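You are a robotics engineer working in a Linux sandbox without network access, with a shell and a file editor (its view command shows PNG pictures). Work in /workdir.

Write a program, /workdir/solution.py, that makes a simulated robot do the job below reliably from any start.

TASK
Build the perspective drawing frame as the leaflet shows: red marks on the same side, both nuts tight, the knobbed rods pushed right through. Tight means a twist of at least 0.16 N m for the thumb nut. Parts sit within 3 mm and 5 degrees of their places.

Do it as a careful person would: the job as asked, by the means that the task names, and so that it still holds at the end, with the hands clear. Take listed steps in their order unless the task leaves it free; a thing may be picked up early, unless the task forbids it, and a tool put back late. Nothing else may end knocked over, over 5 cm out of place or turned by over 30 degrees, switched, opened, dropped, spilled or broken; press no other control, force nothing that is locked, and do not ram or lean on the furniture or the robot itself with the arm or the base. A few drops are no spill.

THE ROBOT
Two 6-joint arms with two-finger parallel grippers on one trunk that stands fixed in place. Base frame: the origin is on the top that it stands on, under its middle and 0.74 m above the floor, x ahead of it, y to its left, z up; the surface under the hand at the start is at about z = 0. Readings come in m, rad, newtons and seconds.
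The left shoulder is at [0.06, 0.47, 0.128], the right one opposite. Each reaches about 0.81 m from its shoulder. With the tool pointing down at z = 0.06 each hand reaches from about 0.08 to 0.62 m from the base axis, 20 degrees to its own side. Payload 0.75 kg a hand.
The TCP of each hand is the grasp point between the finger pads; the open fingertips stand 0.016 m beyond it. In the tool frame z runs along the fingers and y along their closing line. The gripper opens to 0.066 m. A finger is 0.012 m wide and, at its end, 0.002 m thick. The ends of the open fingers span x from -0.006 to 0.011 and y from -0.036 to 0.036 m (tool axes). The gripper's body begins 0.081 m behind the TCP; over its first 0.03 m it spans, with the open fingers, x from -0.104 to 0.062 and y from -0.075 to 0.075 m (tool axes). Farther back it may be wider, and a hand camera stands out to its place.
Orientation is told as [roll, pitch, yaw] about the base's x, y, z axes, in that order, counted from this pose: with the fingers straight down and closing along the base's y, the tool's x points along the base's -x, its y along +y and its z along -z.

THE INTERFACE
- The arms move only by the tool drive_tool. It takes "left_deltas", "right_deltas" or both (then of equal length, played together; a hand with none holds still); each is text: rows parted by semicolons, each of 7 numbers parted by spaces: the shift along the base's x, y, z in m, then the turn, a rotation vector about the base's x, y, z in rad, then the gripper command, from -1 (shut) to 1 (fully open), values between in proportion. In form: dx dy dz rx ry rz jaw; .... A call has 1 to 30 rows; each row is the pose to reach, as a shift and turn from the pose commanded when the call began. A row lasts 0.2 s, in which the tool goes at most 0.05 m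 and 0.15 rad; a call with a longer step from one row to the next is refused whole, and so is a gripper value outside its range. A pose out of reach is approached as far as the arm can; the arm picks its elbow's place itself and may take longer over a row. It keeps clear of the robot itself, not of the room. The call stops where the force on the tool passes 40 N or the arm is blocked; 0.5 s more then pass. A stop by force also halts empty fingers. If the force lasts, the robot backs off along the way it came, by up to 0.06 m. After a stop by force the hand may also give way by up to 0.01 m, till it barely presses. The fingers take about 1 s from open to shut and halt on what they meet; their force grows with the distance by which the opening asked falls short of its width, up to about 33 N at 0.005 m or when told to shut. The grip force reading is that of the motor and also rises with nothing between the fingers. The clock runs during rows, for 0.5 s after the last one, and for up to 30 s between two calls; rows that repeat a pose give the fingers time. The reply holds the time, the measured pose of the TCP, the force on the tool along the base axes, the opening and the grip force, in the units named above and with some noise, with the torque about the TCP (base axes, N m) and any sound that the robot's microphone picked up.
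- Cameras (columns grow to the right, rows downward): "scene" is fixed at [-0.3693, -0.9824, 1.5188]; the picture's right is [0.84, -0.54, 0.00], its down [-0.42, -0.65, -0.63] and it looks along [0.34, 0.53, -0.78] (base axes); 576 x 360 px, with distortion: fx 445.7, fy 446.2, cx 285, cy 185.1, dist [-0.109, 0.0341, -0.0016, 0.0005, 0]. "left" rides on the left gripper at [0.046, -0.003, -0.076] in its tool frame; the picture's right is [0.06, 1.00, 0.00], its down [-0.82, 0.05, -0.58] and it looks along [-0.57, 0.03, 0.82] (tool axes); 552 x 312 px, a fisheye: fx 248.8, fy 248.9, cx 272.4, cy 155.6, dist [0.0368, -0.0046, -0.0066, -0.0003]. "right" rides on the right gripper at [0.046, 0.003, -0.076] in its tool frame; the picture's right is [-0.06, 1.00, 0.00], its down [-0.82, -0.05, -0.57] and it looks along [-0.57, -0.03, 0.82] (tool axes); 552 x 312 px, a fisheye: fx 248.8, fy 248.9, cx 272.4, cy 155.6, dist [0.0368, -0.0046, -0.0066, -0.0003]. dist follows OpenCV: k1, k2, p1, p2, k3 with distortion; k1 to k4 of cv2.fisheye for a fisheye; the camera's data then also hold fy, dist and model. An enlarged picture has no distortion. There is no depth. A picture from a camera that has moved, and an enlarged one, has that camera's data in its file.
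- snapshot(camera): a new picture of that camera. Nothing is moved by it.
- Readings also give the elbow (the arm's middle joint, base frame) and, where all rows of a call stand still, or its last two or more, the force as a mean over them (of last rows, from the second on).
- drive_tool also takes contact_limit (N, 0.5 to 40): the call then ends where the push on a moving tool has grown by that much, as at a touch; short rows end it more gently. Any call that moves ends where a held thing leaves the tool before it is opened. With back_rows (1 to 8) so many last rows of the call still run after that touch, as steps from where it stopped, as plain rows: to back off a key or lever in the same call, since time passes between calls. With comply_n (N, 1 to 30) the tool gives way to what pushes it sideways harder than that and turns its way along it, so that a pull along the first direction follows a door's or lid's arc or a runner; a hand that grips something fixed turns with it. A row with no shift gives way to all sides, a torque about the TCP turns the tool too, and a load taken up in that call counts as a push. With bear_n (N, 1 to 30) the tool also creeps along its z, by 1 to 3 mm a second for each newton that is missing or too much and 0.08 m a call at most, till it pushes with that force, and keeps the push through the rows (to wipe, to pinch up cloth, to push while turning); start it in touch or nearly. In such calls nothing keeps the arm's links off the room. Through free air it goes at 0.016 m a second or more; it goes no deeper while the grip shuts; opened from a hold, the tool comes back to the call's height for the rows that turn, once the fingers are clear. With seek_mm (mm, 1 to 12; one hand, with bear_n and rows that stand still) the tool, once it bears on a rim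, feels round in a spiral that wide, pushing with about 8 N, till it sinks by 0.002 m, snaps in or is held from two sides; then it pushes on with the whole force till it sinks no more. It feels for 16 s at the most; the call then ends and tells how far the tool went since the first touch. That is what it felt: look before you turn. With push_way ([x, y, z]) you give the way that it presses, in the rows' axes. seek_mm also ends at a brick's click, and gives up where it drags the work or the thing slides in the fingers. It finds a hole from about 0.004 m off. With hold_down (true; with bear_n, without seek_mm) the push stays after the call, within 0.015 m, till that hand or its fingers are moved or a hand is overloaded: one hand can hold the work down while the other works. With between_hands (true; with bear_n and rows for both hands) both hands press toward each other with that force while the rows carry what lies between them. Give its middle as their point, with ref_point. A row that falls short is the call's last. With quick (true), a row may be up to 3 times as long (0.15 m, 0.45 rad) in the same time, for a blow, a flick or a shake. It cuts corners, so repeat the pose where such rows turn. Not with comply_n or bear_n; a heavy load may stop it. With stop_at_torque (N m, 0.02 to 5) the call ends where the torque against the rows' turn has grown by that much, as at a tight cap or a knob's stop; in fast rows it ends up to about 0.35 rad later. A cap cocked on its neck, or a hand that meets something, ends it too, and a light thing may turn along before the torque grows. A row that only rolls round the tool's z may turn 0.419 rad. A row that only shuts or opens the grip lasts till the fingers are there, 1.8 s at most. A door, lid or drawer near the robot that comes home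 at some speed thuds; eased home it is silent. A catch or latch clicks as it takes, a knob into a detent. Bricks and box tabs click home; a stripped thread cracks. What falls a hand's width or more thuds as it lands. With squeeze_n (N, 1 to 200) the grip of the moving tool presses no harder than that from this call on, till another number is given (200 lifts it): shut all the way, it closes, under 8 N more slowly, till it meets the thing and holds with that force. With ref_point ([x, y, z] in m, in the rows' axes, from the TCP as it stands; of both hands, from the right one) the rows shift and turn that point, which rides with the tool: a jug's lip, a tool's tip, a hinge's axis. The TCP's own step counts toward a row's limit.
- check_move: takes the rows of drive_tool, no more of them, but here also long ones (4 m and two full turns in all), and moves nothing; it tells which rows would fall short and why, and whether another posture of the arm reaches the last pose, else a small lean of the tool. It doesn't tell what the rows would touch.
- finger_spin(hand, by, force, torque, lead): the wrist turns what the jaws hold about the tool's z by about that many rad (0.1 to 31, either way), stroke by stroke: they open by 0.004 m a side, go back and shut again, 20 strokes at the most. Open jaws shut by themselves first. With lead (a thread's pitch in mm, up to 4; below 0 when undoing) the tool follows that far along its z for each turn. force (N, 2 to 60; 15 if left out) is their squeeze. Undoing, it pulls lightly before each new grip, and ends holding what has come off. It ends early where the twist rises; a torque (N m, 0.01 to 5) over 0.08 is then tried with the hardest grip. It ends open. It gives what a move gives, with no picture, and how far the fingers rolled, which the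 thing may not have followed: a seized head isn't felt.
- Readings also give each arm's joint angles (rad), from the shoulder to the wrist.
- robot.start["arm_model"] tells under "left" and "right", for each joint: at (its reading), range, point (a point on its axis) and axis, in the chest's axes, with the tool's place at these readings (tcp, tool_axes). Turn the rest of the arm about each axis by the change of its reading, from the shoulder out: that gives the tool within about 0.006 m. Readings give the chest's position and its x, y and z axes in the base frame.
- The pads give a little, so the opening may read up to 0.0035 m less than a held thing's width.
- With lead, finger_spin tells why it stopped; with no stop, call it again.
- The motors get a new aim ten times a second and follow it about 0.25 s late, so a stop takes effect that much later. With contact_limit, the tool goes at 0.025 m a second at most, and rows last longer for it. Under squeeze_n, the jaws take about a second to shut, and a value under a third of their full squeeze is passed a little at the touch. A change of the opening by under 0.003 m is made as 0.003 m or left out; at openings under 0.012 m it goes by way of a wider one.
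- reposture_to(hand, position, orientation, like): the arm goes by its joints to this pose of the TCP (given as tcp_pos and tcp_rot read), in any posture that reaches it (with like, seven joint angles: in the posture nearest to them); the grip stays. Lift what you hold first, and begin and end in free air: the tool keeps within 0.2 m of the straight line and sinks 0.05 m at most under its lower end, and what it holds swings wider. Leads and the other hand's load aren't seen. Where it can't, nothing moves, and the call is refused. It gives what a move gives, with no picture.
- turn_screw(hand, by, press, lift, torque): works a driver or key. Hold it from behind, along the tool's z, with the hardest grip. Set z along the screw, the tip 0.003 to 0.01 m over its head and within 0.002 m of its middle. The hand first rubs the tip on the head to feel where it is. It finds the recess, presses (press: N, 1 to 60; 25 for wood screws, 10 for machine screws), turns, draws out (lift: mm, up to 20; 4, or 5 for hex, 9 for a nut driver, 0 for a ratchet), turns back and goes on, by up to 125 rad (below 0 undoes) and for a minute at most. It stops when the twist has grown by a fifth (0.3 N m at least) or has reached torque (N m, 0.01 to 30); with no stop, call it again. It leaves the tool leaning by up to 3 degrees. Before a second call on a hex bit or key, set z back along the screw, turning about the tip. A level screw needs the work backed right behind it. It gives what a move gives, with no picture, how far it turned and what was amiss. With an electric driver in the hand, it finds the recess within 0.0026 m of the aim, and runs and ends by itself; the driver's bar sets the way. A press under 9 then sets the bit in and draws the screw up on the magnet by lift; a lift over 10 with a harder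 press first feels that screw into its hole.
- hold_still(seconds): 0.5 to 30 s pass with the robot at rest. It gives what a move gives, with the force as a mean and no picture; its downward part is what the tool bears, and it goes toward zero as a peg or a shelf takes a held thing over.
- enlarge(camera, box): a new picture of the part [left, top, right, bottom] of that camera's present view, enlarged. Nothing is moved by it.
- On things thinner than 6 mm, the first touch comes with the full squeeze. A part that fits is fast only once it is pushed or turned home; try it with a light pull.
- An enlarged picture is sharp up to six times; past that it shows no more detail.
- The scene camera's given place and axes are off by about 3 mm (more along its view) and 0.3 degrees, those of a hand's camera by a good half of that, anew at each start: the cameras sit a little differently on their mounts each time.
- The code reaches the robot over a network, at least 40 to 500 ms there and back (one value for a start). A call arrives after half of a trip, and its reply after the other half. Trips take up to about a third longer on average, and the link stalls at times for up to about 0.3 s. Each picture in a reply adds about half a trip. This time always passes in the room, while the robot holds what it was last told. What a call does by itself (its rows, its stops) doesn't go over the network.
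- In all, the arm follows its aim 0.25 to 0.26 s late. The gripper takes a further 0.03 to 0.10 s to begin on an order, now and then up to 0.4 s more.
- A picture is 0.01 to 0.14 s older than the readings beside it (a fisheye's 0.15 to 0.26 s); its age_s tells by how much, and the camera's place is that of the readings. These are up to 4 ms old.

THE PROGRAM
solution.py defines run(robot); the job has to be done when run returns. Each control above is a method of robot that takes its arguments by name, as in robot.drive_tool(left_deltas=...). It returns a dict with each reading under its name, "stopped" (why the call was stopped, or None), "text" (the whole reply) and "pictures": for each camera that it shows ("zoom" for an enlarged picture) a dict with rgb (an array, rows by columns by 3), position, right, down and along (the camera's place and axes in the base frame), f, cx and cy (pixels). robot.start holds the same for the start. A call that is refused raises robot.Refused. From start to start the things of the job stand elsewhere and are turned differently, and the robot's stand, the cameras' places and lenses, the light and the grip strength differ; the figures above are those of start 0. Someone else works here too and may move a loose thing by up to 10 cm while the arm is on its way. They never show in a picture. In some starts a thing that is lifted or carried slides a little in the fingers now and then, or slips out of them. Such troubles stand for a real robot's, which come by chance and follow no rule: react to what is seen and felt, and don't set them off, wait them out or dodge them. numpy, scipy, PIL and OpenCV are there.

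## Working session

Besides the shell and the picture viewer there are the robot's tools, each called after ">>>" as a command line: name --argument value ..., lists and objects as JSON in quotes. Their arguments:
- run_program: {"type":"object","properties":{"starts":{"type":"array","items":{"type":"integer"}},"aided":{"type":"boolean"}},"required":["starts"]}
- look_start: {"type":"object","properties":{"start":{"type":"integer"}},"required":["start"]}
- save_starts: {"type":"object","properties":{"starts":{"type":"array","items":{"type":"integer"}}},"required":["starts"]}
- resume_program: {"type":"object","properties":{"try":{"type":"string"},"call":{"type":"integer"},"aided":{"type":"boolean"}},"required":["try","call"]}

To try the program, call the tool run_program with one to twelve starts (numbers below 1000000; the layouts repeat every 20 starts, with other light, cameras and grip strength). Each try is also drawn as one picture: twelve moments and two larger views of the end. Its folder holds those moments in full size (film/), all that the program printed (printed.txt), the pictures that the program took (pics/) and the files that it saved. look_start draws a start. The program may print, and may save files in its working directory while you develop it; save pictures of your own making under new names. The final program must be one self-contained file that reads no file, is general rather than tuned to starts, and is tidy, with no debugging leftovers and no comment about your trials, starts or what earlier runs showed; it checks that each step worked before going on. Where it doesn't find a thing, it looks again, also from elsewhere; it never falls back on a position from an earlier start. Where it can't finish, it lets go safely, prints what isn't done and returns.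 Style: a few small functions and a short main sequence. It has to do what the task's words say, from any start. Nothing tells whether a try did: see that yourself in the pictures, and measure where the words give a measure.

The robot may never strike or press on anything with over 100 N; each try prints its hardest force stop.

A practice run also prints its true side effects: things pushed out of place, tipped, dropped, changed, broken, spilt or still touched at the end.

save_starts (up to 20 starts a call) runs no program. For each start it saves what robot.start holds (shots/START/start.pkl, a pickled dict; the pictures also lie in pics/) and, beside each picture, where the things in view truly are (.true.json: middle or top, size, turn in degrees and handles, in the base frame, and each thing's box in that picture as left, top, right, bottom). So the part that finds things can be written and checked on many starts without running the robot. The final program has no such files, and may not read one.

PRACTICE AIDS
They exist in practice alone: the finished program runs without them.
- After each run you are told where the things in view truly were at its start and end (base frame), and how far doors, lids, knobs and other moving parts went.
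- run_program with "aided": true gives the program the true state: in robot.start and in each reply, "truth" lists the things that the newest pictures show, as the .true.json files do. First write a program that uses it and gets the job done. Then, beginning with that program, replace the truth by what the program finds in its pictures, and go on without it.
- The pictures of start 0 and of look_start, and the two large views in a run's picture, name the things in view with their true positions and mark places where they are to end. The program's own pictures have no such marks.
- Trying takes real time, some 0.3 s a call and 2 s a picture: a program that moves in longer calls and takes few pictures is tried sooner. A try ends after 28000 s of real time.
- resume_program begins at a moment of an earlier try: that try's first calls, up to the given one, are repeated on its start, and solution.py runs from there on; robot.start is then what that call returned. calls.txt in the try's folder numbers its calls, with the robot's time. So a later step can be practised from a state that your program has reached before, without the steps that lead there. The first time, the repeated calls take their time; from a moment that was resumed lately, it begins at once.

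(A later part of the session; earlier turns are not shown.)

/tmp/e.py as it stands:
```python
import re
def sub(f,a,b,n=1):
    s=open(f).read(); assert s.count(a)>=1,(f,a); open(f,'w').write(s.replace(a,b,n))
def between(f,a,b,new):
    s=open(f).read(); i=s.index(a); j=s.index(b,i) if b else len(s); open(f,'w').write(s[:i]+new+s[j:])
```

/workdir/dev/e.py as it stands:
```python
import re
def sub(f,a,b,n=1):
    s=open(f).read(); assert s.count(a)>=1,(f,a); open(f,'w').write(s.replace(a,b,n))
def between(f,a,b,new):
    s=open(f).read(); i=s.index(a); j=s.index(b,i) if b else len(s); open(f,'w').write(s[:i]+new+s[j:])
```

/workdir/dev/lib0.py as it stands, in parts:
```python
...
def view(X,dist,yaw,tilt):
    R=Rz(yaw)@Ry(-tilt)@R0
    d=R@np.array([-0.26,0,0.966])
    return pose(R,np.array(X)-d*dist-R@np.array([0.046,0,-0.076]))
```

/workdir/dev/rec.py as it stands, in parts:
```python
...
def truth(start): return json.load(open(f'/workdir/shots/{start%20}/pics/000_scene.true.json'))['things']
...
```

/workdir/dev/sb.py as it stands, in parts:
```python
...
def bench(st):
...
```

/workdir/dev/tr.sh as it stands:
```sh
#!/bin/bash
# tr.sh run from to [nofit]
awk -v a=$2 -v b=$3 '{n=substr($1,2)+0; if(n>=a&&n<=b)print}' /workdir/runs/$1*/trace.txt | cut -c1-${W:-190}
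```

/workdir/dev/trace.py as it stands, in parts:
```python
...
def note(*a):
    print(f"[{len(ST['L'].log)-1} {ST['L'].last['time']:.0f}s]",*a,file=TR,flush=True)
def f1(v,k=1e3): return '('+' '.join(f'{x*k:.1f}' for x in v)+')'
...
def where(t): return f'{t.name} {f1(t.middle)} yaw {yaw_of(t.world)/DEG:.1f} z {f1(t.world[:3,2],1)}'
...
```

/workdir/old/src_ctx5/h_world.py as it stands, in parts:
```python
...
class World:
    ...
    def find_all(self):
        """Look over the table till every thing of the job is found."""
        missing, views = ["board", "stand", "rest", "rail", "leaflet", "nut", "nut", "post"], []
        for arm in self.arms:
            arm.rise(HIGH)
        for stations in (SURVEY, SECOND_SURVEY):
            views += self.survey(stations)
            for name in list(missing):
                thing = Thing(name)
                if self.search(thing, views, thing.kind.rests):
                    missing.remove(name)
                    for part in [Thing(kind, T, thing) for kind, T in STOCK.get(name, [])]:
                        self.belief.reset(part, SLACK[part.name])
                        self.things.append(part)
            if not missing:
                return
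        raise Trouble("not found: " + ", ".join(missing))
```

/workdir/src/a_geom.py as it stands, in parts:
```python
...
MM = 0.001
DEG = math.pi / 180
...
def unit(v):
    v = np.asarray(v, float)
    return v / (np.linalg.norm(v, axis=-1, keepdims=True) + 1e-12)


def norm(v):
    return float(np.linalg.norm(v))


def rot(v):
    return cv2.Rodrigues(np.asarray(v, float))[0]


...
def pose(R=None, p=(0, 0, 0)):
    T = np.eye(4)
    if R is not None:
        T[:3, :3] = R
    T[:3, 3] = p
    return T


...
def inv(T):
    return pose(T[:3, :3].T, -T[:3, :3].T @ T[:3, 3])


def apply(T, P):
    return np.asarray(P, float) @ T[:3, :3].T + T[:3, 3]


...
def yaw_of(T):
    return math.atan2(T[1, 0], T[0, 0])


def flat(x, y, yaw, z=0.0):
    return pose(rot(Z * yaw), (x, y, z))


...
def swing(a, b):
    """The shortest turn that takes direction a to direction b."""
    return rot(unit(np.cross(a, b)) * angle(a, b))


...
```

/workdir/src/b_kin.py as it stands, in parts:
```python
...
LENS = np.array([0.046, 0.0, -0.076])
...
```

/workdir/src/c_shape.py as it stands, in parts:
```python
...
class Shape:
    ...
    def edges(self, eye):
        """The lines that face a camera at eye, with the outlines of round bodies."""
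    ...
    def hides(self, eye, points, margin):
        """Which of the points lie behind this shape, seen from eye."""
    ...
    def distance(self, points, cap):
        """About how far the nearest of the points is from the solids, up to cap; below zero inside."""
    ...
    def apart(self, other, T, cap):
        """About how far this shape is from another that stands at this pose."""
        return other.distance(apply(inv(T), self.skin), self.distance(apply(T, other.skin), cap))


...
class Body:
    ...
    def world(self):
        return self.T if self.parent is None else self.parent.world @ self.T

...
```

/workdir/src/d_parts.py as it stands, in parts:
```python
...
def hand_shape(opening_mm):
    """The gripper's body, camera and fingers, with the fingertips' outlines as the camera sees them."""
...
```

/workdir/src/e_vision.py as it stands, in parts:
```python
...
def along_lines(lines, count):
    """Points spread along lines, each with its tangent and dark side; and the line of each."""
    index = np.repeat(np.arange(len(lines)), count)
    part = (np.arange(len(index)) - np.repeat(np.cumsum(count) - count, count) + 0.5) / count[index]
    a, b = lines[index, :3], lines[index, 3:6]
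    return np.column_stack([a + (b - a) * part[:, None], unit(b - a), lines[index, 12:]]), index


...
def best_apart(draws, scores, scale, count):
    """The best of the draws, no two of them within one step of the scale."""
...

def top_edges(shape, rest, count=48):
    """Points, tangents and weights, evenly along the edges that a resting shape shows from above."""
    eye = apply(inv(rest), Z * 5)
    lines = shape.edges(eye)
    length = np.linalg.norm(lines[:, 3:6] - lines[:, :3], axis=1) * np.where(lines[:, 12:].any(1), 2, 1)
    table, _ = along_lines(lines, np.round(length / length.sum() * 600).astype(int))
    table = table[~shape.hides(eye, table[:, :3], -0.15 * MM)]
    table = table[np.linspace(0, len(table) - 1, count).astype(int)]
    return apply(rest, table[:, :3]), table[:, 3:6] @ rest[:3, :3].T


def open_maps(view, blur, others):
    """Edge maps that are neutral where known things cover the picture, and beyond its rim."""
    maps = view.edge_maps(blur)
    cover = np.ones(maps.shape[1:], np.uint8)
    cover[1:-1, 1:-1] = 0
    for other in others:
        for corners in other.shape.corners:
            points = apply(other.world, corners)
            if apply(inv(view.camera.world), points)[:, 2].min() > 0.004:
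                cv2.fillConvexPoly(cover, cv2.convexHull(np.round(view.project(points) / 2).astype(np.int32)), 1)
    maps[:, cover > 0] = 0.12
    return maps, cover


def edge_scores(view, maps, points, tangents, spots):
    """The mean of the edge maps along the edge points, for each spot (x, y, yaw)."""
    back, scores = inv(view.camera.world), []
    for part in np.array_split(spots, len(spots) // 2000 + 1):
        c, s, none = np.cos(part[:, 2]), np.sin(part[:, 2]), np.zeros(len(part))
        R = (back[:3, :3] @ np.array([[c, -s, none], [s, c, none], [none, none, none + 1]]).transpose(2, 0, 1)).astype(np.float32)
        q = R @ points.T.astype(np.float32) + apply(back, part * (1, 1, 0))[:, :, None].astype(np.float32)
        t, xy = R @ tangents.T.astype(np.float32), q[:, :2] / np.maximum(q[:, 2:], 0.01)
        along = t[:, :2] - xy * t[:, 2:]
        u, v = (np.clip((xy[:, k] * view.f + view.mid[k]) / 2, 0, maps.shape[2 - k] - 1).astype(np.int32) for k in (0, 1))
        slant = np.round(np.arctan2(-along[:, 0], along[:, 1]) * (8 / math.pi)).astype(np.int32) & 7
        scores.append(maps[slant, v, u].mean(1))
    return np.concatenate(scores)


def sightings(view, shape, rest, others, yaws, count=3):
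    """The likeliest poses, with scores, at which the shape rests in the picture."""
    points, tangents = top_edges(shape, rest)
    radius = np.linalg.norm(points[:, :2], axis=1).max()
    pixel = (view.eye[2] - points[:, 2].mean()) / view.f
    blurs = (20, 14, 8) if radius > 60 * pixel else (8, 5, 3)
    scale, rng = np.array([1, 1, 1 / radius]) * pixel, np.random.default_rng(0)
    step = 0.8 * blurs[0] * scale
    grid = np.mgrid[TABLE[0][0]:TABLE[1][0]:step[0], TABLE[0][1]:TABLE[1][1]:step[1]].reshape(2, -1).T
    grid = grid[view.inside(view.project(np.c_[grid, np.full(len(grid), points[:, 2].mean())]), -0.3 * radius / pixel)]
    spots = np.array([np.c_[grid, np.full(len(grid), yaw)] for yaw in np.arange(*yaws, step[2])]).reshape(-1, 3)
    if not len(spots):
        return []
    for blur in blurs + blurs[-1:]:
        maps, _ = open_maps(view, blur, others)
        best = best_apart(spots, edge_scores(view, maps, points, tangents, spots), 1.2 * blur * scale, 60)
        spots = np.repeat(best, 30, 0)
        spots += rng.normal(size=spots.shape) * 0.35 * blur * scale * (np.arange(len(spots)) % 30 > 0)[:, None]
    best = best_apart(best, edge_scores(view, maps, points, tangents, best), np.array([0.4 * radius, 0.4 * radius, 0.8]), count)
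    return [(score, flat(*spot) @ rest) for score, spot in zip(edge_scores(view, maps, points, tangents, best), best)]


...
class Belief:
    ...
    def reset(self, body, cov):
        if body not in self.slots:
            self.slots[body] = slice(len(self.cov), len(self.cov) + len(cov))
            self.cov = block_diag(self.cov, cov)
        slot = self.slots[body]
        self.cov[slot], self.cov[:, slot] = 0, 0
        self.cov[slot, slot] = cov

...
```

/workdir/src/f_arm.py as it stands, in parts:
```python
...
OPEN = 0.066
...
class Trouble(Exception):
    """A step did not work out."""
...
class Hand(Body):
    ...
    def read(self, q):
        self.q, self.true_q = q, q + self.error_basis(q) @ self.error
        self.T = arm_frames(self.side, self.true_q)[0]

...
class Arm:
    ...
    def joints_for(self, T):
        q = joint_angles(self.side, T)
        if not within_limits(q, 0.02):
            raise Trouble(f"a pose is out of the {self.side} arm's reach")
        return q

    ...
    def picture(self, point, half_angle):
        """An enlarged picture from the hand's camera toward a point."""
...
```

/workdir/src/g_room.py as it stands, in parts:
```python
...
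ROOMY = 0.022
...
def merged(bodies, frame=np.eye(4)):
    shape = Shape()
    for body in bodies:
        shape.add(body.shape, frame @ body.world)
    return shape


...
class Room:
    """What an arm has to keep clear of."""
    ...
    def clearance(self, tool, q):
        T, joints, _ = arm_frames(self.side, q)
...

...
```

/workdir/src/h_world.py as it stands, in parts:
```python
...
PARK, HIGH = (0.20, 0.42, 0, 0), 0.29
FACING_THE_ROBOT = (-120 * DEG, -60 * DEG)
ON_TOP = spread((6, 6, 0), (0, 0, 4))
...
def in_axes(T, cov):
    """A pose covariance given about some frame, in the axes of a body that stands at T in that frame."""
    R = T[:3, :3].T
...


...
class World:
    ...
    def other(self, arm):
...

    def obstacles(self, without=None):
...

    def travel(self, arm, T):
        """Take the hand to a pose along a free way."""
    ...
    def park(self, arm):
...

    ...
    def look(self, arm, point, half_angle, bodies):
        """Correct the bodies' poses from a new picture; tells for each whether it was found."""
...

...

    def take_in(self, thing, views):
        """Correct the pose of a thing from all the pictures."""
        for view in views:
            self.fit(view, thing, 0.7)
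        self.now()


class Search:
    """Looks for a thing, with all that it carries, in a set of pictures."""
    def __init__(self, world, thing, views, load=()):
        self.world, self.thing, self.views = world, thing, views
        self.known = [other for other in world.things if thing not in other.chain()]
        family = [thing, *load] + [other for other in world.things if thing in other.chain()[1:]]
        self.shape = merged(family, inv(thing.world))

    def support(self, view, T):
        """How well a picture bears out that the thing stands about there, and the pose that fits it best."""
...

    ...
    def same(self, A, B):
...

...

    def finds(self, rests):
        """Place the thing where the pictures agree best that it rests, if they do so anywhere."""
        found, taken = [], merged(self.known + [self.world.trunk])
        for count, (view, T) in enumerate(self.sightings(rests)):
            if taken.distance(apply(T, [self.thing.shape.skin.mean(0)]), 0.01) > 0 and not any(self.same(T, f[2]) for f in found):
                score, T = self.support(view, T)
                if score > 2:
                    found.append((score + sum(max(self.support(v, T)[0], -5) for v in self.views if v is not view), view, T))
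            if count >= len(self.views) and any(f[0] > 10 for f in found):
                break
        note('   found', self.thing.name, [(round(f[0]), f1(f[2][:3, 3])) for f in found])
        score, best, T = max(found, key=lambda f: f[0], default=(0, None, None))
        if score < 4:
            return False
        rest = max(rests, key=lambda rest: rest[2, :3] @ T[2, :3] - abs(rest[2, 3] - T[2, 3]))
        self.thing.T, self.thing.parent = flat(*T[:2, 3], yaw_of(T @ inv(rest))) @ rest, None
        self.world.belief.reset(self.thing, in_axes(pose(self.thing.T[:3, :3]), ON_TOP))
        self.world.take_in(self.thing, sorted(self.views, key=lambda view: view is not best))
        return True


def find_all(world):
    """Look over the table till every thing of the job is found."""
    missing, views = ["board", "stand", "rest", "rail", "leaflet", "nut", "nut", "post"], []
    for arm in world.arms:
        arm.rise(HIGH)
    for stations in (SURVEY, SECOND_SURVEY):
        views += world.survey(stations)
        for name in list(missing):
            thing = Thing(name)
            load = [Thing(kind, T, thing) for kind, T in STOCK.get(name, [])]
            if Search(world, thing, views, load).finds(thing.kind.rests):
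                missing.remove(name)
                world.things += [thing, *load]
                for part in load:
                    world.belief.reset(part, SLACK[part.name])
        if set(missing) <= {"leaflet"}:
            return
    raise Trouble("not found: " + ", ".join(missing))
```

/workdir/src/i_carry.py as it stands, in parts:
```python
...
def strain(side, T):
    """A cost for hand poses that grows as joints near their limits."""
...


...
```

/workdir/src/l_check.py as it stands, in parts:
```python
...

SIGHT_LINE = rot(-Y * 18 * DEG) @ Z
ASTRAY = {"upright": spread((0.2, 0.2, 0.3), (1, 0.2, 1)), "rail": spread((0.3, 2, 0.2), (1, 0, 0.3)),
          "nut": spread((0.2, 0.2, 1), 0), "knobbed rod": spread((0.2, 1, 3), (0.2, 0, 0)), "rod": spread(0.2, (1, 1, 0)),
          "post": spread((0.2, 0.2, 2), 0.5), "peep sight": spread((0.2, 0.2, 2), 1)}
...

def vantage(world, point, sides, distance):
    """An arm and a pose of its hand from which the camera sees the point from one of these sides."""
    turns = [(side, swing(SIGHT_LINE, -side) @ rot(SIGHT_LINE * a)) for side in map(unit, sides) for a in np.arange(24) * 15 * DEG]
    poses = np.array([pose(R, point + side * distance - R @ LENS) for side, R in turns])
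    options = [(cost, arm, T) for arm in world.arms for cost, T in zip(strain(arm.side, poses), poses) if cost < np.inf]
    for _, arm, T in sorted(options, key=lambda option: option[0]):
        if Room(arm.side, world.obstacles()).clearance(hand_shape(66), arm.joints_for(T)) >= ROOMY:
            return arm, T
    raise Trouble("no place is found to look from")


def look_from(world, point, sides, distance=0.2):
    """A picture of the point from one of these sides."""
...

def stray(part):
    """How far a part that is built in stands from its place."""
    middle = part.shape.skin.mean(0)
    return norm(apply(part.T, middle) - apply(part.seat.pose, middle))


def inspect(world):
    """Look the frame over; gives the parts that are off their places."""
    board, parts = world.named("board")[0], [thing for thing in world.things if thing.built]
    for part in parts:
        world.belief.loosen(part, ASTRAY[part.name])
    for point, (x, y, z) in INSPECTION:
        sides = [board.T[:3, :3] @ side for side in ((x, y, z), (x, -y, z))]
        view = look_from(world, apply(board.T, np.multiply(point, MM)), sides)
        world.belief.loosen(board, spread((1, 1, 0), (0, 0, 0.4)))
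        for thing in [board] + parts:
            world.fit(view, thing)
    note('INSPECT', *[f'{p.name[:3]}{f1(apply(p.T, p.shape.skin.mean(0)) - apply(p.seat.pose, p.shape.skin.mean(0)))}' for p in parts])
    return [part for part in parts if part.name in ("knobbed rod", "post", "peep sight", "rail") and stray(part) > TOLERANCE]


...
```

View /workdir/v/a.png

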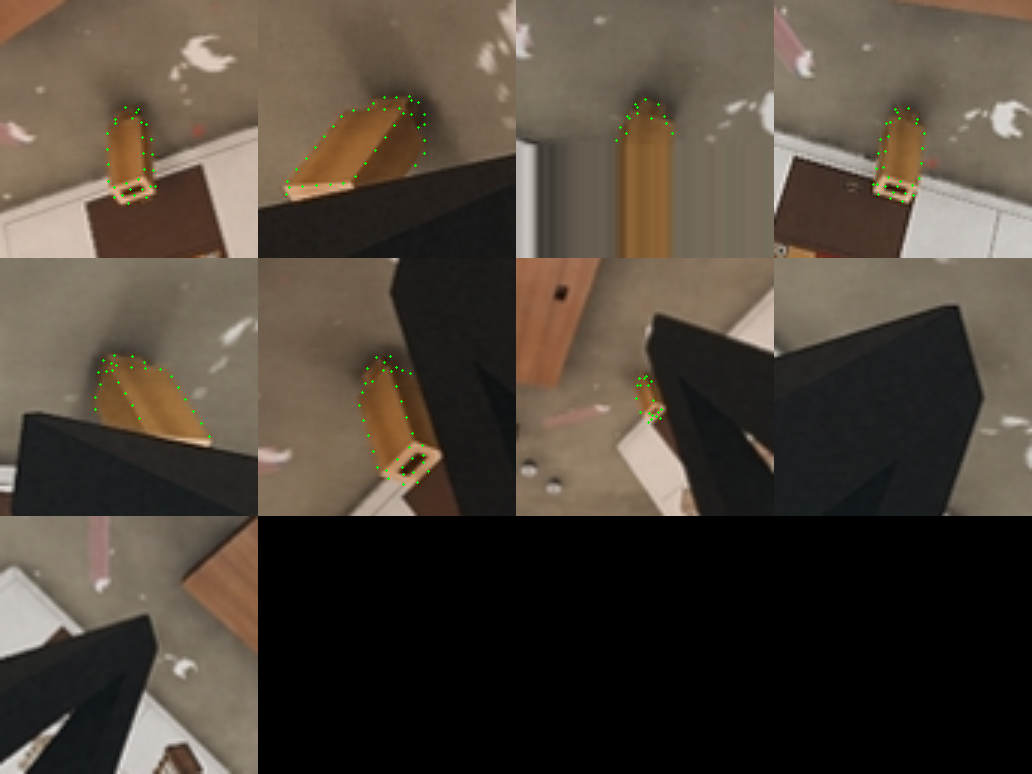

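```bash
cd /workdir; python3 - <<'E'
exec(open('/workdir/dev/e.py').read())
f='src/e_vision.py'
between(f,"def top_edges","def open_maps",'''def template(shape, rest, count=64):
    """Points along the edges that a resting shape shows from above and around: place, tangent and two faces of each."""
    found = []
    for eye in apply(inv(rest), [(0, 0, 5), (3, 3, 5), (3, -3, 5), (-3, 3, 5), (-3, -3, 5)]):
        lines = shape.edges(eye)
        length = np.linalg.norm(np.cross(lines[:, 3:6] - lines[:, :3], unit(eye)), axis=1) * np.where(lines[:, 12:].any(1), 2, 1)
        table, index = along_lines(lines, np.round(length / length.sum() * 600).astype(int))
        found.append(np.c_[table[:, :6], lines[index, 6:12]][~shape.hides(eye, table[:, :3], -0.15 * MM)])
    found = np.vstack(found)
    found = found[np.linspace(0, len(found) - 1, count).astype(int)].reshape(-1, 4, 3) @ rest[:3, :3].T
    found[:, 0] += rest[:3, 3]
    return found


''')
between(f,"def edge_scores","def sightings",'''def edge_scores(view, maps, edges, spots):
    """The mean of the edge maps along those edges that face the camera, for each spot (x, y, yaw)."""
    back, scores = inv(view.camera.world), []
    for part in np.array_split(spots, len(spots) // 1000 + 1):
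        c, s, none = np.cos(part[:, 2]), np.sin(part[:, 2]), np.zeros(len(part))
        R = back[:3, :3] @ np.array([[c, -s, none], [s, c, none], [none, none, none + 1]]).transpose(2, 0, 1)
        q, tangent, *faces = (R.astype(np.float32) @ vectors for vectors in edges.transpose(1, 2, 0).astype(np.float32))
        q += apply(back, part * (1, 1, 0))[:, :, None]
        xy = q[:, :2] / np.maximum(q[:, 2:], 0.01)
        along = tangent[:, :2] - xy * tangent[:, 2:]
        u, v = (np.clip((xy[:, k] * view.f + view.mid[k]) / 2, 0, maps.shape[2 - k] - 1).astype(np.int32) for k in (0, 1))
        slant = np.round(np.arctan2(-along[:, 0], along[:, 1]) * (8 / math.pi)).astype(np.int32) & 7
        weight = np.hypot(along[:, 0], along[:, 1]) * (np.minimum(*((q * face).sum(1) for face in faces)) < 0)
        scores.append((maps[slant, v, u] * weight).sum(1) / (weight.sum(1) + 1))
    return np.concatenate(scores)


''')
sub(f,"""    points, tangents = top_edges(shape, rest)
""","""    edges = template(shape, rest)
    points = edges[:, 0]
""")
sub(f,"maps, points, tangents, spots), 1.2","maps, edges, spots), 1.2")
sub(f,"maps, points, tangents, best)","maps, edges, best)",2)
sub(f,"    return maps, cover\n","    return maps\n")
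sub(f,"maps, _ = open_maps","maps = open_maps")
E
cat > dev/sb3.py <<'E'
"""rank of the true post / nuts among the sightings"""
from sb import *
f0=S.Search.sightings
def sightings(self,rests):
    r=f0(self,rests)
    if self.thing.name in('post','nut'):
        C=[np.array(t['centre']) for t in truth(st) if self.thing.name in t['name']]; m=(self.shape.skin.min(0)+self.shape.skin.max(0))/2
        OUT.append(self.thing.name+str([[k for k,(v,T) in enumerate(r) if norm(apply(T,m)-c)<0.022 and abs(apply(T,m)[2]-c[2])<0.006] for c in C]).replace(' ',''))
    return r
S.Search.sightings=sightings
for st in map(int,sys.argv[1:]):
    OUT=[]; bench(st); print('    ',*OUT,flush=True)
E
cd dev; export OMP_NUM_THREADS=1 V=; (python3 sb3.py $(seq 220 229) > /tmp/a1 2>&1 & python3 sb3.py $(seq 230 239) > /tmp/a2 2>&1; wait); cat /tmp/a1 /tmp/a2 | sed 's/!!//g'
```

```text
Still running in the background as job /tmp/bash_jobs.1000/ab5da6c505df (pid 25811).
```

```bash
sleep 60; cat /tmp/a1 /tmp/a2 | sed 's/!!//g'
```

```text
220 calls 26 cpu 62 boa 3/-0 | sta 5/-1 | res 8/-1 | rai 2/-1 | lea 8/-1 | nut 6 | nut 7 | pos 6/-1 z-1 
     nut[[0,2,3,4,5,14,15,16,17,30],[1,12,13,24]] nut[[],[0,1,3,12,13,15,26]] post[[0,1,16,29,66,86]]
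221 calls 26 cpu 64 boa 6/-0 | sta 4/0 | res 8/-0 | rai 7/-0 | lea 4/-1 | nut 9 | nut 8 | pos 4/0 z-1 
     nut[[0,14,25],[1,2,3,12,13,24]] nut[[0,1,2,12,13,16],[]] post[[0,4,15,16,65]]
222 calls 26 cpu 67 boa 2/0 | sta 1/-0 | res 4/0 | rai 3/0 | lea 4/-0 | nut 4 | nut 6 | pos 5/-9 z-1 
     nut[[0,2,12,13,14,25,26],[1,24]] nut[[31],[0,1,2,12,13,24]] post[[4,17]]
223 calls 27 cpu 66 boa 2/0 | sta 1/0 | res 3/-0 | rai 3/1 | lea 3/0 | nut 1 | nut 1 | pos 1/1 z-1 
     nut[[0,1,3,4,5,13,14,16,17,25,27],[2,12,15,24,28,31]] nut[[],[0,1,2,12,14,28]] post[[0,12,63,64,75,87]]
224 calls 27 cpu 69 boa 3/-0 | sta 4/-0 | res 2/1 | rai 2/-0 | lea 4/0 | nut 3 | nut 2 | pos 3/-1 z-1 
     nut[[0,1,2,3,4,12,13,14,17,26,28,29],[5,16,24,25]] nut[[],[0,1,2,12,18]] post[[1,32,42]]
225 calls 26 cpu 62 boa 4/1 | sta 5/1 | res 7/1 | rai 5/1 | lea 11/0 | nut 6 | nut 6 | pos 3/1 z-1 
     nut[[0,2,3,13,25],[1,12,15,24,28]] nut[[0,1,2,12,13],[]] post[[0,1,2,18,40,45,56]]
226 calls 26 cpu 61 boa 1/-0 | sta 2/0 | res 1/0 | rai 2/0 | lea 2/-0 | nut 2 | nut 0 | pos 2/-0 z-1 
     nut[[0,24],[1,2,12,13,14,25]] nut[[],[0,1,2,12,17,24,27,31]] post[[0,1,2,3,12,13,14,15,40]]
227 calls 27 cpu 63 boa 2/0 | sta 6/1 | res 3/0 | rai 2/0 | lea 7/1 | nut 6 | nut 5 | pos 6/-0 z-0 
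     nut[[1,4,12,13,15,17,25,30],[0,2,3,5,14,16,24,26]] nut[[21,33],[0,1,2,3,12,13,16,24,25,27]] post[[1,33,68]]
228 calls 26 cpu 63 boa 4/-0 | sta 3/0 | res 3/0 | rai 4/-0 | lea 7/0 | nut 3 | nut 2 | pos 6/0 z-0 
     nut[[0,1,12,13],[24,25,26]] nut[[],[0,1,12,15,24,25,29]] post[[0,1,51,98]]
230 calls 26 cpu 61 boa 3/-0 | sta 5/-0 | res 7/-0 | rai 2/-1 | lea 7/-1 | nut 3 | nut 6 | pos 7/-1 z-1 
     nut[[0,3,4,5,6,12,13,14,15,16,20,24,25,26,27,29],[1,2,19]] nut[[34],[0,1,12,33]] post[[0,3,12,15,27,76]]
231 calls 27 cpu 66 boa 4/0 | sta 4/0 | res 1/0 | rai 1/1 | lea 3/1 | nut 3 | nut 4 | pos 2/0 z-0 
     nut[[0,1,2,3,4,5,6,13,14,15,16,17,18,24,25,27,28,29,31],[12,26]] nut[[],[0,1,12]] post[[0,12,27]]
232 calls 26 cpu 67 boa 1/-1 | sta 2/-0 | res 4/0 | rai 2/0 | lea 2/0 | nut 4 | nut 4 | pos 2/-0 z-1 
     nut[[1,13,25],[0,12,14,19,24]] nut[[],[0,1,12,13,14,18,28]] post[[0,1,3,12,13,76]]
233 calls 27 cpu 68 boa 3/0 | sta 7/1 | res 5/1 | rai 2/0 | lea 8/1 | nut 5 | nut 4 | pos 8/1 z-1 
     nut[[0,2,3,14,15,25],[1,4,12,13,16,24]] nut[[0,1,2,12,13,14,26],[35]] post[[0,2,5,15,28,32,41,68]]
234 calls 27 cpu 68 boa 6/-1 | sta 11/-2 | res 9/-1 | rai 4/-1 | lea 13/-1 | nut 9 | nut 7 | pos 14/-0 z-0 
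     nut[[0,3,4,5,12,14,15,17,25,28],[1,2,13,24,32]] nut[[23,35],[0,1,12,14,28,31]] post[[0,4,12,16,27,71,75,84]]
235 calls 27 cpu 63 boa 3/0 | sta 5/0 | res 1/0 | rai 2/0 | lea 5/0 | nut 2 | nut 4 | pos 7/1 z-0 
     nut[[2,5,12,13,14,15,16,21,27,32,33],[0,1,3,4,6,17,24,26]] nut[[0,1,2,3,4,12,13,14,15,16,25,26],[29]] post[[0,1,12,16,27,31,41,68,69]]
236 calls 26 cpu 64 boa 11/-1 | sta 15/-1 | res 5/-0 | rai 4/-1 | lea 14/-1 | nut 9 | nut 9 | pos 14/-1 z-1 
     nut[[0,1,2,4,5,6,7,12,13,14,15,16,17,18,26,27,28,29],[3,19,24]] nut[[],[0,1,12,13,14,25]] post[[0,2,46,69,90]]
237 calls 27 cpu 62 boa 2/-1 | sta 3/0 | res 5/-0 | rai 5/0 | lea 3/0 | nut 3 | nut 4 | pos 2/-0 z-0 
     nut[[1,6,13,19,24,25],[0,12,14,26]] nut[[],[0,2,13]] post[[0,1,2,28,31,42]]
238 calls 26 cpu 64 boa 4/1 | sta 8/1 | res 4/0 | rai 3/1 | lea 9/1 | nut 5 | nut 6 | pos 351/15 z-23 
     nut[[0,1,2,5,14,24,31],[12,13,25]] nut[[],[0,1,2,12,13,16]] post[[]]
```

```bash
cd /workdir/dev; pkill -f sb3.py; export OMP_NUM_THREADS=1 V=1; python3 -m cProfile -s tottime sb.py 238 | head -30 | cut -c1-150
```

```text
   found nut [(25, [460, -229]), (20, [516, -254])]
   found nut [(20, [513, -255])]
   found post [(11, [206, 125])]
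238 calls 26 cpu 66 boa 4/1 | sta 8/1 | res 4/0 | rai 3/1 | lea 9/1 | nut 5 | nut 6 | pos 351/15 z-23!! 
         9956065 function calls (9815518 primitive calls) in 67.458 seconds

   Ordered by: internal time

   ncalls  tottime  percall  cumtime  percall filename:lineno(function)
      720   22.853    0.032   44.393    0.062 sol:652(edge_scores)
    69655   11.694    0.000   11.854    0.000 sol:658(<genexpr>)
   524278    6.375    0.000    6.375    0.000 {method 'reduce' of 'numpy.ufunc' objects}
    41793    2.524    0.000    3.724    0.000 sol:662(<genexpr>)
    27096    2.163    0.000    3.864    0.000 sol:254(hides)
    40415    1.515    0.000    1.515    0.000 _methods.py:98(_clip)
      362    1.410    0.004    4.131    0.011 sol:740(guesses)
    41793    1.317    0.000    4.090    0.000 sol:664(<genexpr>)
      600    1.071    0.002    1.071    0.002 {GaussianBlur}
     1269    0.985    0.001    2.009    0.002 sol:613(best_apart)
   165118    0.906    0.000    0.954    0.000 sol:60(apply)
   207741    0.866    0.000    0.866    0.000 {method 'astype' of 'numpy.ndarray' objects}
   141820    0.549    0.000    1.371    0.000 _linalg.py:2623(norm)
    30388    0.526    0.000    0.710    0.000 _index_tricks_impl.py:344(__getitem__)
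     2779    0.467    0.000    6.955    0.003 sol:542(edge_points)
     1341    0.463    0.000   11.114    0.008 sol:718(refine)
      480    0.446    0.001    2.824    0.006 sol:638(open_maps)
    21048    0.427    0.000    1.203    0.000 numeric.py:1556(cross)
     1149    0.417    0.000    2.144    0.002 sol:505(edge_maps)
      576    0.412    0.001    0.412    0.001 {dilate}
     4053    0.395    0.000    1.205    0.000 sol:572(edge_strength)
```

```bash
cd /workdir; python3 - <<'E'
exec(open('/workdir/dev/e.py').read())
f='src/e_vision.py'
sub(f,"""        maps = open_maps(view, blur, others)
        best = best_apart(spots, edge_scores(view, maps, edges, spots), 1.2 * blur * scale, 60)
""","""        maps = open_maps(view, blur, others)
        scores = edge_scores(view, maps, edges[::3 if blur == blurs[0] else 1], spots)
        best = best_apart(spots, scores, 1.2 * blur * scale, 100)
""")
sub(f,"""        spots = np.repeat(best, 30, 0)
        spots += rng.normal(size=spots.shape) * 0.35 * blur * scale * (np.arange(len(spots)) % 30 > 0)[:, None]
""","""        spots = np.repeat(best, 30, 0)
        spots += rng.normal(size=spots.shape) * 0.35 * blur * scale * (np.arange(len(spots)) % 30 > 0)[:, None]
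""")
f='src/h_world.py'
sub(f,"FACING_THE_ROBOT =","""SIGHT_LINE = rot(-Y * 18 * DEG) @ Z
FROM_ABOVE = [(-0.2, 0, 1), (-0.6, 0, 1), (-0.4, 0.5, 1), (-0.4, -0.5, 1), (0.2, 0.4, 1), (0.2, -0.4, 1)]
FACING_THE_ROBOT =""")
sub(f,"    def take_in(",'''    def look_from(self, point, sides, distance, half_angle):
        """A picture of the point from one of these sides, by whichever hand gets there with ease."""
        turns = [(side, swing(SIGHT_LINE, -side) @ rot(SIGHT_LINE * a * DEG)) for side in unit(sides) for a in range(0, 360, 15)]
        poses = np.array([pose(R, point + side * distance - R @ LENS) for side, R in turns])
        options = [(cost, arm, T) for arm in self.arms for cost, T in zip(strain(arm.side, poses), poses) if cost < np.inf]
        for _, arm, T in sorted(options, key=lambda option: option[0]):
            if Room(arm.side, self.obstacles()).clearance(hand_shape(66), arm.joints_for(T)) >= ROOMY:
                self.park(self.other(arm))
                arm.jaw = OPEN
                self.travel(arm, T)
                return arm.picture(point, half_angle)
        raise Trouble("no place is found to look from")

    def take_in(''')
sub(f,"""        self.shape = merged(family, inv(thing.world))
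""","""        self.shape, self.taken = merged(family, inv(thing.world)), merged(self.known + [world.trunk])
""")
between(f,"    def finds(","def find_all",'''    def vacant(self, T):
        middle = apply(T, [self.thing.shape.skin.mean(0)])
        return self.taken.distance(middle, 0.01) > 0 and self.taken.apart(self.thing.shape, T, 0) > -0.004

    def candidates(self, rests):
        """Poses that the pictures agree on, best first, each with its score and its best view."""
        found = []
        for count, (view, T) in enumerate(self.sightings(rests)):
            if not any(self.same(T, other) for _, _, other in found):
                score, T = self.support(view, T)
                if score > 2 and self.vacant(T):
                    found.append((score + sum(max(self.support(v, T)[0], -5) for v in self.views if v is not view), view, T))
            if count >= len(self.views) and any(score > 15 for score, _, _ in found):
                break
        note('   found', self.thing.name, [(round(f[0]), f1(f[2][:3, 3])) for f in found])
        return sorted(found, key=lambda f: -f[0])

    def closer(self, T):
        """A closer picture of the thing, if it stands at this pose."""
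        middle = apply(T, self.shape.skin.mean(0))
        sides = [side for side in FROM_ABOVE if not self.taken.hides(middle + 0.3 * unit(side), middle + [0.008 * Z], 0.005)]
        return self.world.look_from(middle, sides or FROM_ABOVE, 0.28, 0.3)

    def finds(self, rests):
        """Place the thing where the pictures show it to rest; a faint sighting has to stand a closer look."""
        for score, view, T in self.candidates(rests)[:4]:
            if score < 60:
                view = self.closer(T)
                score, T = self.support(view, T)
                note('closer', self.thing.name, f1(T[:3, 3]), round(score))
            if score > 6:
                rest = max(rests, key=lambda rest: rest[2, :3] @ T[2, :3] - abs(rest[2, 3] - T[2, 3]))
                self.thing.T, self.thing.parent = flat(*T[:2, 3], yaw_of(T @ inv(rest))) @ rest, None
                self.world.belief.reset(self.thing, in_axes(pose(self.thing.T[:3, :3]), ON_TOP))
                self.world.take_in(self.thing, dict.fromkeys([view] + self.views))
                return True
        return False


''')
sub(f,"""        if set(missing) <= {"leaflet"}:
            return
    raise Trouble("not found: " + ", ".join(missing))""","""        if not missing:
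            return
    if missing != ["leaflet"]:
        raise Trouble("not found: " + ", ".join(missing))""")
f='src/l_check.py'
sub(f,"SIGHT_LINE = rot(-Y * 18 * DEG) @ Z\n","")
between(f,"def vantage","def stray","")
sub(f,"look_from(world, apply(board.T, np.multiply(point, MM)), sides)","world.look_from(apply(board.T, np.multiply(point, MM)), sides, 0.2, 0.6)")
E
W=200 dev/tr.sh 025_start200 132 182 | grep -v "fit@.*stand"
```

```text
[132 448s] install ===== upright
[132 448s] fetch upright (375.6 280.2 80.3) yaw -92.1 z (0.0 -0.0 1.0) by left tilt 32 w 26 cost 3.7 cpu 183
[133 450s]    r n6 to (200.0 -420.0 290.0) miss (1.3 -0.6 -0.1)(-0.0 0.0 -0.1) F(1.8 -0.2 3.5) op 66.0  
[134 456s]    l n21 to (376.7 309.3 146.6) miss (-3.4 -8.5 -4.2)(-0.2 2.2 -1.4) F(0.3 -1.2 2.4) op 44.0  
[135 456s]    fit@135 upright 0.96x251 moved (-0.1 -0.1 0.1)(0.0 -0.1 0.0) 
[136 460s]    l n9 to (376.9 298.8 129.7) miss (-0.4 -0.2 -2.0)(0.2 0.5 -0.0) F(1.0 0.6 2.9) op 44.0  
[137 460s]    fit@137 upright 0.93x188 moved (-0.0 -0.1 0.2)(0.0 0.0 -0.1) 
[138 465s]    l n15 to (376.2 280.2 100.1) miss (-0.5 -0.8 -0.9)(0.1 0.3 -0.2) F(0.8 0.1 2.5) op 44.0  
[139 466s] fetch -> opening 25.0
[140 469s]    l n7 to (375.0 278.4 138.7) miss (-1.3 -0.9 -0.4)(-0.2 0.2 -0.3) F(-0.3 0.7 -3.4) op 25.0  
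[142 479s]    l n38 to (269.8 -142.3 160.1) miss (-7.4 -0.6 2.4)(-1.2 0.6 0.2) F(-3.2 9.1 -2.9) op 25.0  
[143 479s]    fit@143 board 0.95x162 moved (0.7 1.9 -0.6)(0.3 -0.0 -0.1) 
[143 479s]    fit@143 upright 0.89x195 moved (0.3 0.9 0.6)(-0.6 -0.9 0.2) 
[143 479s] look -> True off (5.4 -6.3 58.2)(0.7 -2.0 0.4)
[144 483s]    l n10 to (269.8 -143.3 133.4) miss (-2.6 2.0 -3.9)(0.2 0.1 0.8) F(5.3 -11.3 0.9) op 25.0  
[145 486s]    l n9 to (269.8 -143.3 133.4) miss (-0.4 2.8 -4.2)(0.6 0.0 0.3) F(2.7 -6.9 0.0) op 25.0  
[146 489s]    l n9 to (269.8 -143.3 133.4) miss (3.5 2.4 -4.2)(0.5 0.1 0.6) F(5.6 -10.9 2.7) op 25.0  
[146 489s] line_up -> (-3.8 2.6 23.9)
[147 489s]    fit@147 board 1.00x94 moved (-0.0 -0.1 -0.2)(0.0 0.0 -0.0) 
[147 489s]    fit@147 upright 0.88x200 moved (0.0 0.1 0.3)(0.3 0.1 0.0) 
[147 489s] look -> True off (-4.4 2.4 24.3)(-0.3 0.8 0.7)
[148 493s]    l n9 to (269.8 -143.3 133.1) miss (-1.1 0.9 -3.7)(0.5 0.2 -0.0) F(6.1 -11.2 0.3) op 25.0  
[149 496s]    l n9 to (269.8 -143.3 133.1) miss (-1.8 1.0 -4.0)(0.2 0.2 -0.2) F(5.0 -10.7 0.6) op 25.0  
[150 499s]    l n9 to (269.8 -143.3 133.1) miss (-1.8 1.0 -2.9)(0.2 0.1 -0.0) F(5.5 -11.1 0.0) op 25.0  
[150 499s] line_up -> (-0.9 -2.2 25.1)
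[151 499s]    fit@151 board 0.92x132 moved (0.7 0.4 0.4)(-0.0 -0.0 0.0) 
[151 499s]    fit@151 upright 0.77x194 moved (0.1 0.2 -0.5)(-0.5 0.1 -0.0) 
[151 499s] look -> True off (0.0 -2.7 24.2)(-0.1 -0.3 -0.1)
[152 504s]    l n15 to (269.7 -143.6 124.6) miss (-0.3 -0.4 3.0)(-0.0 0.1 0.0) F(5.6 -9.2 1.6) op 25.0 push 
[152 504s] peck upright (0.5 -0.3 3.0)
[153 507s]    l n9 to (269.7 -143.6 133.6) miss (-0.2 0.0 -1.9)(0.4 0.1 0.1) F(5.5 -12.2 0.3) op 25.0  
[153 507s] line_up -> (-0.5 -0.5 26.1)
[154 507s]    fit@154 board 0.98x103 moved (-0.3 -0.2 -0.2)(-0.0 0.0 -0.0) 
[154 507s]    fit@154 upright 0.81x178 moved (-0.0 -0.2 -0.3)(0.1 0.0 0.0) 
[154 507s] look -> True off (-0.6 -0.2 25.9)(-0.2 0.4 0.1)
[155 512s]    l n15 to (269.7 -143.4 125.0) miss (-0.9 -1.0 0.6)(-0.1 0.0 -0.0) F(5.6 -11.9 0.6) op 25.0 push 
[155 512s] peck upright (1.3 -0.7 0.6)
[155 512s] enter -> 24 True (1.3 -0.7 19.6)
[156 514s]    l n5 to (269.7 -143.4 106.0) miss (-0.6 -0.4 0.5)(-0.4 -0.0 -0.1) F(3.1 -10.2 1.6) op 25.0 push 
[157 515s]    l n1 to (269.1 -143.7 106.4) miss (0.1 0.2 1.4)(0.1 -0.1 -0.1) F(-1.0 2.0 -0.6) op 25.0 push 
[158 515s]    fit@158 board 1.00x81 moved (-0.2 -0.2 -0.2)(-0.0 0.0 -0.0) 
[158 515s]    fit@158 upright 0.92x180 moved (-0.1 0.0 0.7)(0.2 -0.1 0.1) 
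[158 515s] look -> True off (0.2 -0.1 2.7)(0.3 -0.0 -0.1)
[158 515s] press_home -> False (0.2 -0.1 2.7)
[159 517s]    l n1 to (269.3 -143.4 108.0) miss (0.2 -0.1 0.2)(-0.1 -0.1 -0.0) F(0.3 -2.0 -1.1) op 25.0 push 
[160 520s]    l n8 to (269.5 -143.6 159.3) miss (-1.2 1.7 -2.4)(0.1 0.2 -0.0) F(-3.6 8.5 -2.7) op 25.0 push 
[160 520s] TROUBLE in install the upright does not go into its seat
[160 520s] recover keep=True
[160 520s] install ===== upright
[161 521s]    l n2 to (269.8 -143.4 159.3) miss (-0.2 1.2 -2.4)(0.1 0.1 0.3) F(0.3 0.7 -0.4) op 25.0  
[162 521s]    fit@162 board 1.00x130 moved (-0.1 -0.2 0.2)(-0.0 -0.0 -0.0) 
[162 521s]    fit@162 upright 0.88x197 moved (-0.0 -0.1 0.2)(-0.4 0.1 -0.0) 
[162 521s] look -> True off (-0.9 -0.6 51.6)(-0.2 -0.3 0.3)
[163 525s]    l n9 to (269.8 -143.4 133.1) miss (-0.6 1.2 -2.4)(0.6 0.1 -0.1) F(3.9 -8.0 -0.3) op 25.0  
[164 528s]    l n9 to (269.8 -143.4 133.1) miss (-0.9 -0.2 0.1)(0.0 -0.1 -0.2) F(4.5 -10.6 0.6) op 25.0  
[164 528s] line_up -> (0.2 -0.7 28.1)
[165 528s]    fit@165 board 0.97x115 moved (0.2 0.0 -0.2)(0.0 0.0 0.0) 
[165 528s]    fit@165 upright 0.90x199 moved (0.0 0.0 -0.1)(0.0 -0.0 -0.1) 
[165 528s] look -> True off (0.2 -0.8 28.2)(0.1 0.1 -0.3)
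[166 532s]    l n8 to (269.8 -143.4 133.2) miss (1.1 -0.4 -0.9)(0.0 0.3 -0.0) F(2.6 -6.0 -1.2) op 25.0  
[166 532s] line_up -> (0.3 0.7 27.1)
[167 532s]    fit@167 board 0.86x135 moved (-0.2 0.1 0.3)(-0.0 0.0 -0.0) 
[167 532s]    fit@167 upright 0.82x194 moved (-0.0 -0.2 -0.3)(0.4 -0.1 0.1) 
[167 532s] look -> True off (-0.1 0.8 26.5)(-0.3 0.4 0.1)
[168 536s]    l n13 to (269.8 -143.1 124.5) miss (-1.4 -1.1 3.4)(-0.1 -0.1 -0.2) F(2.6 -7.4 -0.4) op 25.0 push 
[168 536s] peck upright (1.5 -0.9 3.4)
[169 539s]    l n9 to (269.8 -143.1 133.5) miss (-0.5 -0.0 -0.7)(0.2 0.1 -0.1) F(5.1 -12.0 1.0) op 25.0  
[169 539s] line_up -> (-0.2 -0.6 27.3)
[170 539s]    fit@170 board 0.85x120 moved (0.3 0.2 -0.5)(0.0 0.0 0.0) 
[170 539s]    fit@170 upright 0.79x177 moved (0.0 0.1 -0.6)(-0.8 0.2 0.0) 
[170 539s] look -> True off (1.1 -0.9 27.3)(-0.1 -0.7 -0.1)
[171 544s]    l n14 to (269.7 -143.4 125.1) miss (-1.8 -1.2 3.5)(-0.5 0.0 -0.3) F(4.4 -8.6 -0.1) op 25.0 push 
[171 544s] peck upright (2.3 -1.4 3.4)
[172 547s]    l n9 to (269.7 -143.4 134.1) miss (0.9 0.2 2.0)(-0.2 -0.1 0.2) F(3.8 -7.4 0.4) op 25.0  
[172 547s] line_up -> (-0.1 1.0 30.0)
[173 547s]    fit@173 board 0.84x135 moved (-0.2 -0.1 0.4)(-0.0 -0.0 -0.0) 
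[173 547s]    fit@173 upright 0.80x177 moved (0.0 -0.0 -0.1)(-0.0 0.1 -0.0) 
[173 547s] look -> True off (-0.2 1.1 29.5)(0.0 -0.2 0.3)
[174 551s]    l n14 to (269.7 -143.4 125.2) miss (-0.1 -0.6 2.3)(-0.4 -0.2 0.0) F(4.2 -9.7 0.6) op 25.0 push 
[174 551s] peck upright (1.2 0.3 2.3)
[174 551s] enter -> 24 True (1.2 0.3 21.3)
[175 554s]    l n6 to (269.7 -143.4 106.2) miss (-0.5 -2.7 -1.1)(-0.0 0.1 -0.3) F(2.2 -2.6 11.6) op 25.0 push 
[176 555s]    l n1 to (269.2 -146.1 105.0) miss (0.2 -0.1 0.1)(-0.1 0.0 -0.1) F(-4.2 5.9 -3.3) op 25.0 push 
[177 555s]    fit@177 board 1.00x82 moved (0.2 -0.0 -0.2)(-0.0 0.0 0.0) 
[177 555s]    fit@177 upright 0.92x180 moved (0.0 0.3 1.2)(2.0 -0.4 0.0) 
[177 555s] look -> True off (0.0 -0.1 0.5)(-0.1 2.0 -0.4)
[177 555s] press_home -> True (0.0 -0.1 0.5)
[178 557s]    l n1 to (269.2 -146.3 105.3) miss (-0.1 0.3 1.2)(0.1 0.0 -0.1) F(-3.1 7.5 -2.8) op 25.0 push 
[180 562s]    l n8 to (275.5 -118.6 153.8) miss (-0.0 -1.2 -0.5)(-0.2 0.1 -0.2) F(3.8 -9.2 0.5) op 43.0  
[181 562s]    fit@181 board 0.99x136 moved (-0.3 -0.2 -0.1)(0.0 -0.0 -0.0) 
[181 562s]    fit@181 upright 0.98x175 moved (-0.2 -0.4 -0.3)(0.1 0.1 0.0) 
[181 562s] SEATED upright [np.True_, np.True_] (0.3 -0.1 -0.1)(-0.1 0.1 0.0)
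[181 562s] install -> done
[182 564s] install ===== upright
[182 564s] fetch upright (374.0 215.1 80.3) yaw -92.1 z (-0.0 -0.0 1.0) by left tilt 0 w 26 cost 0.0 cpu 187
```

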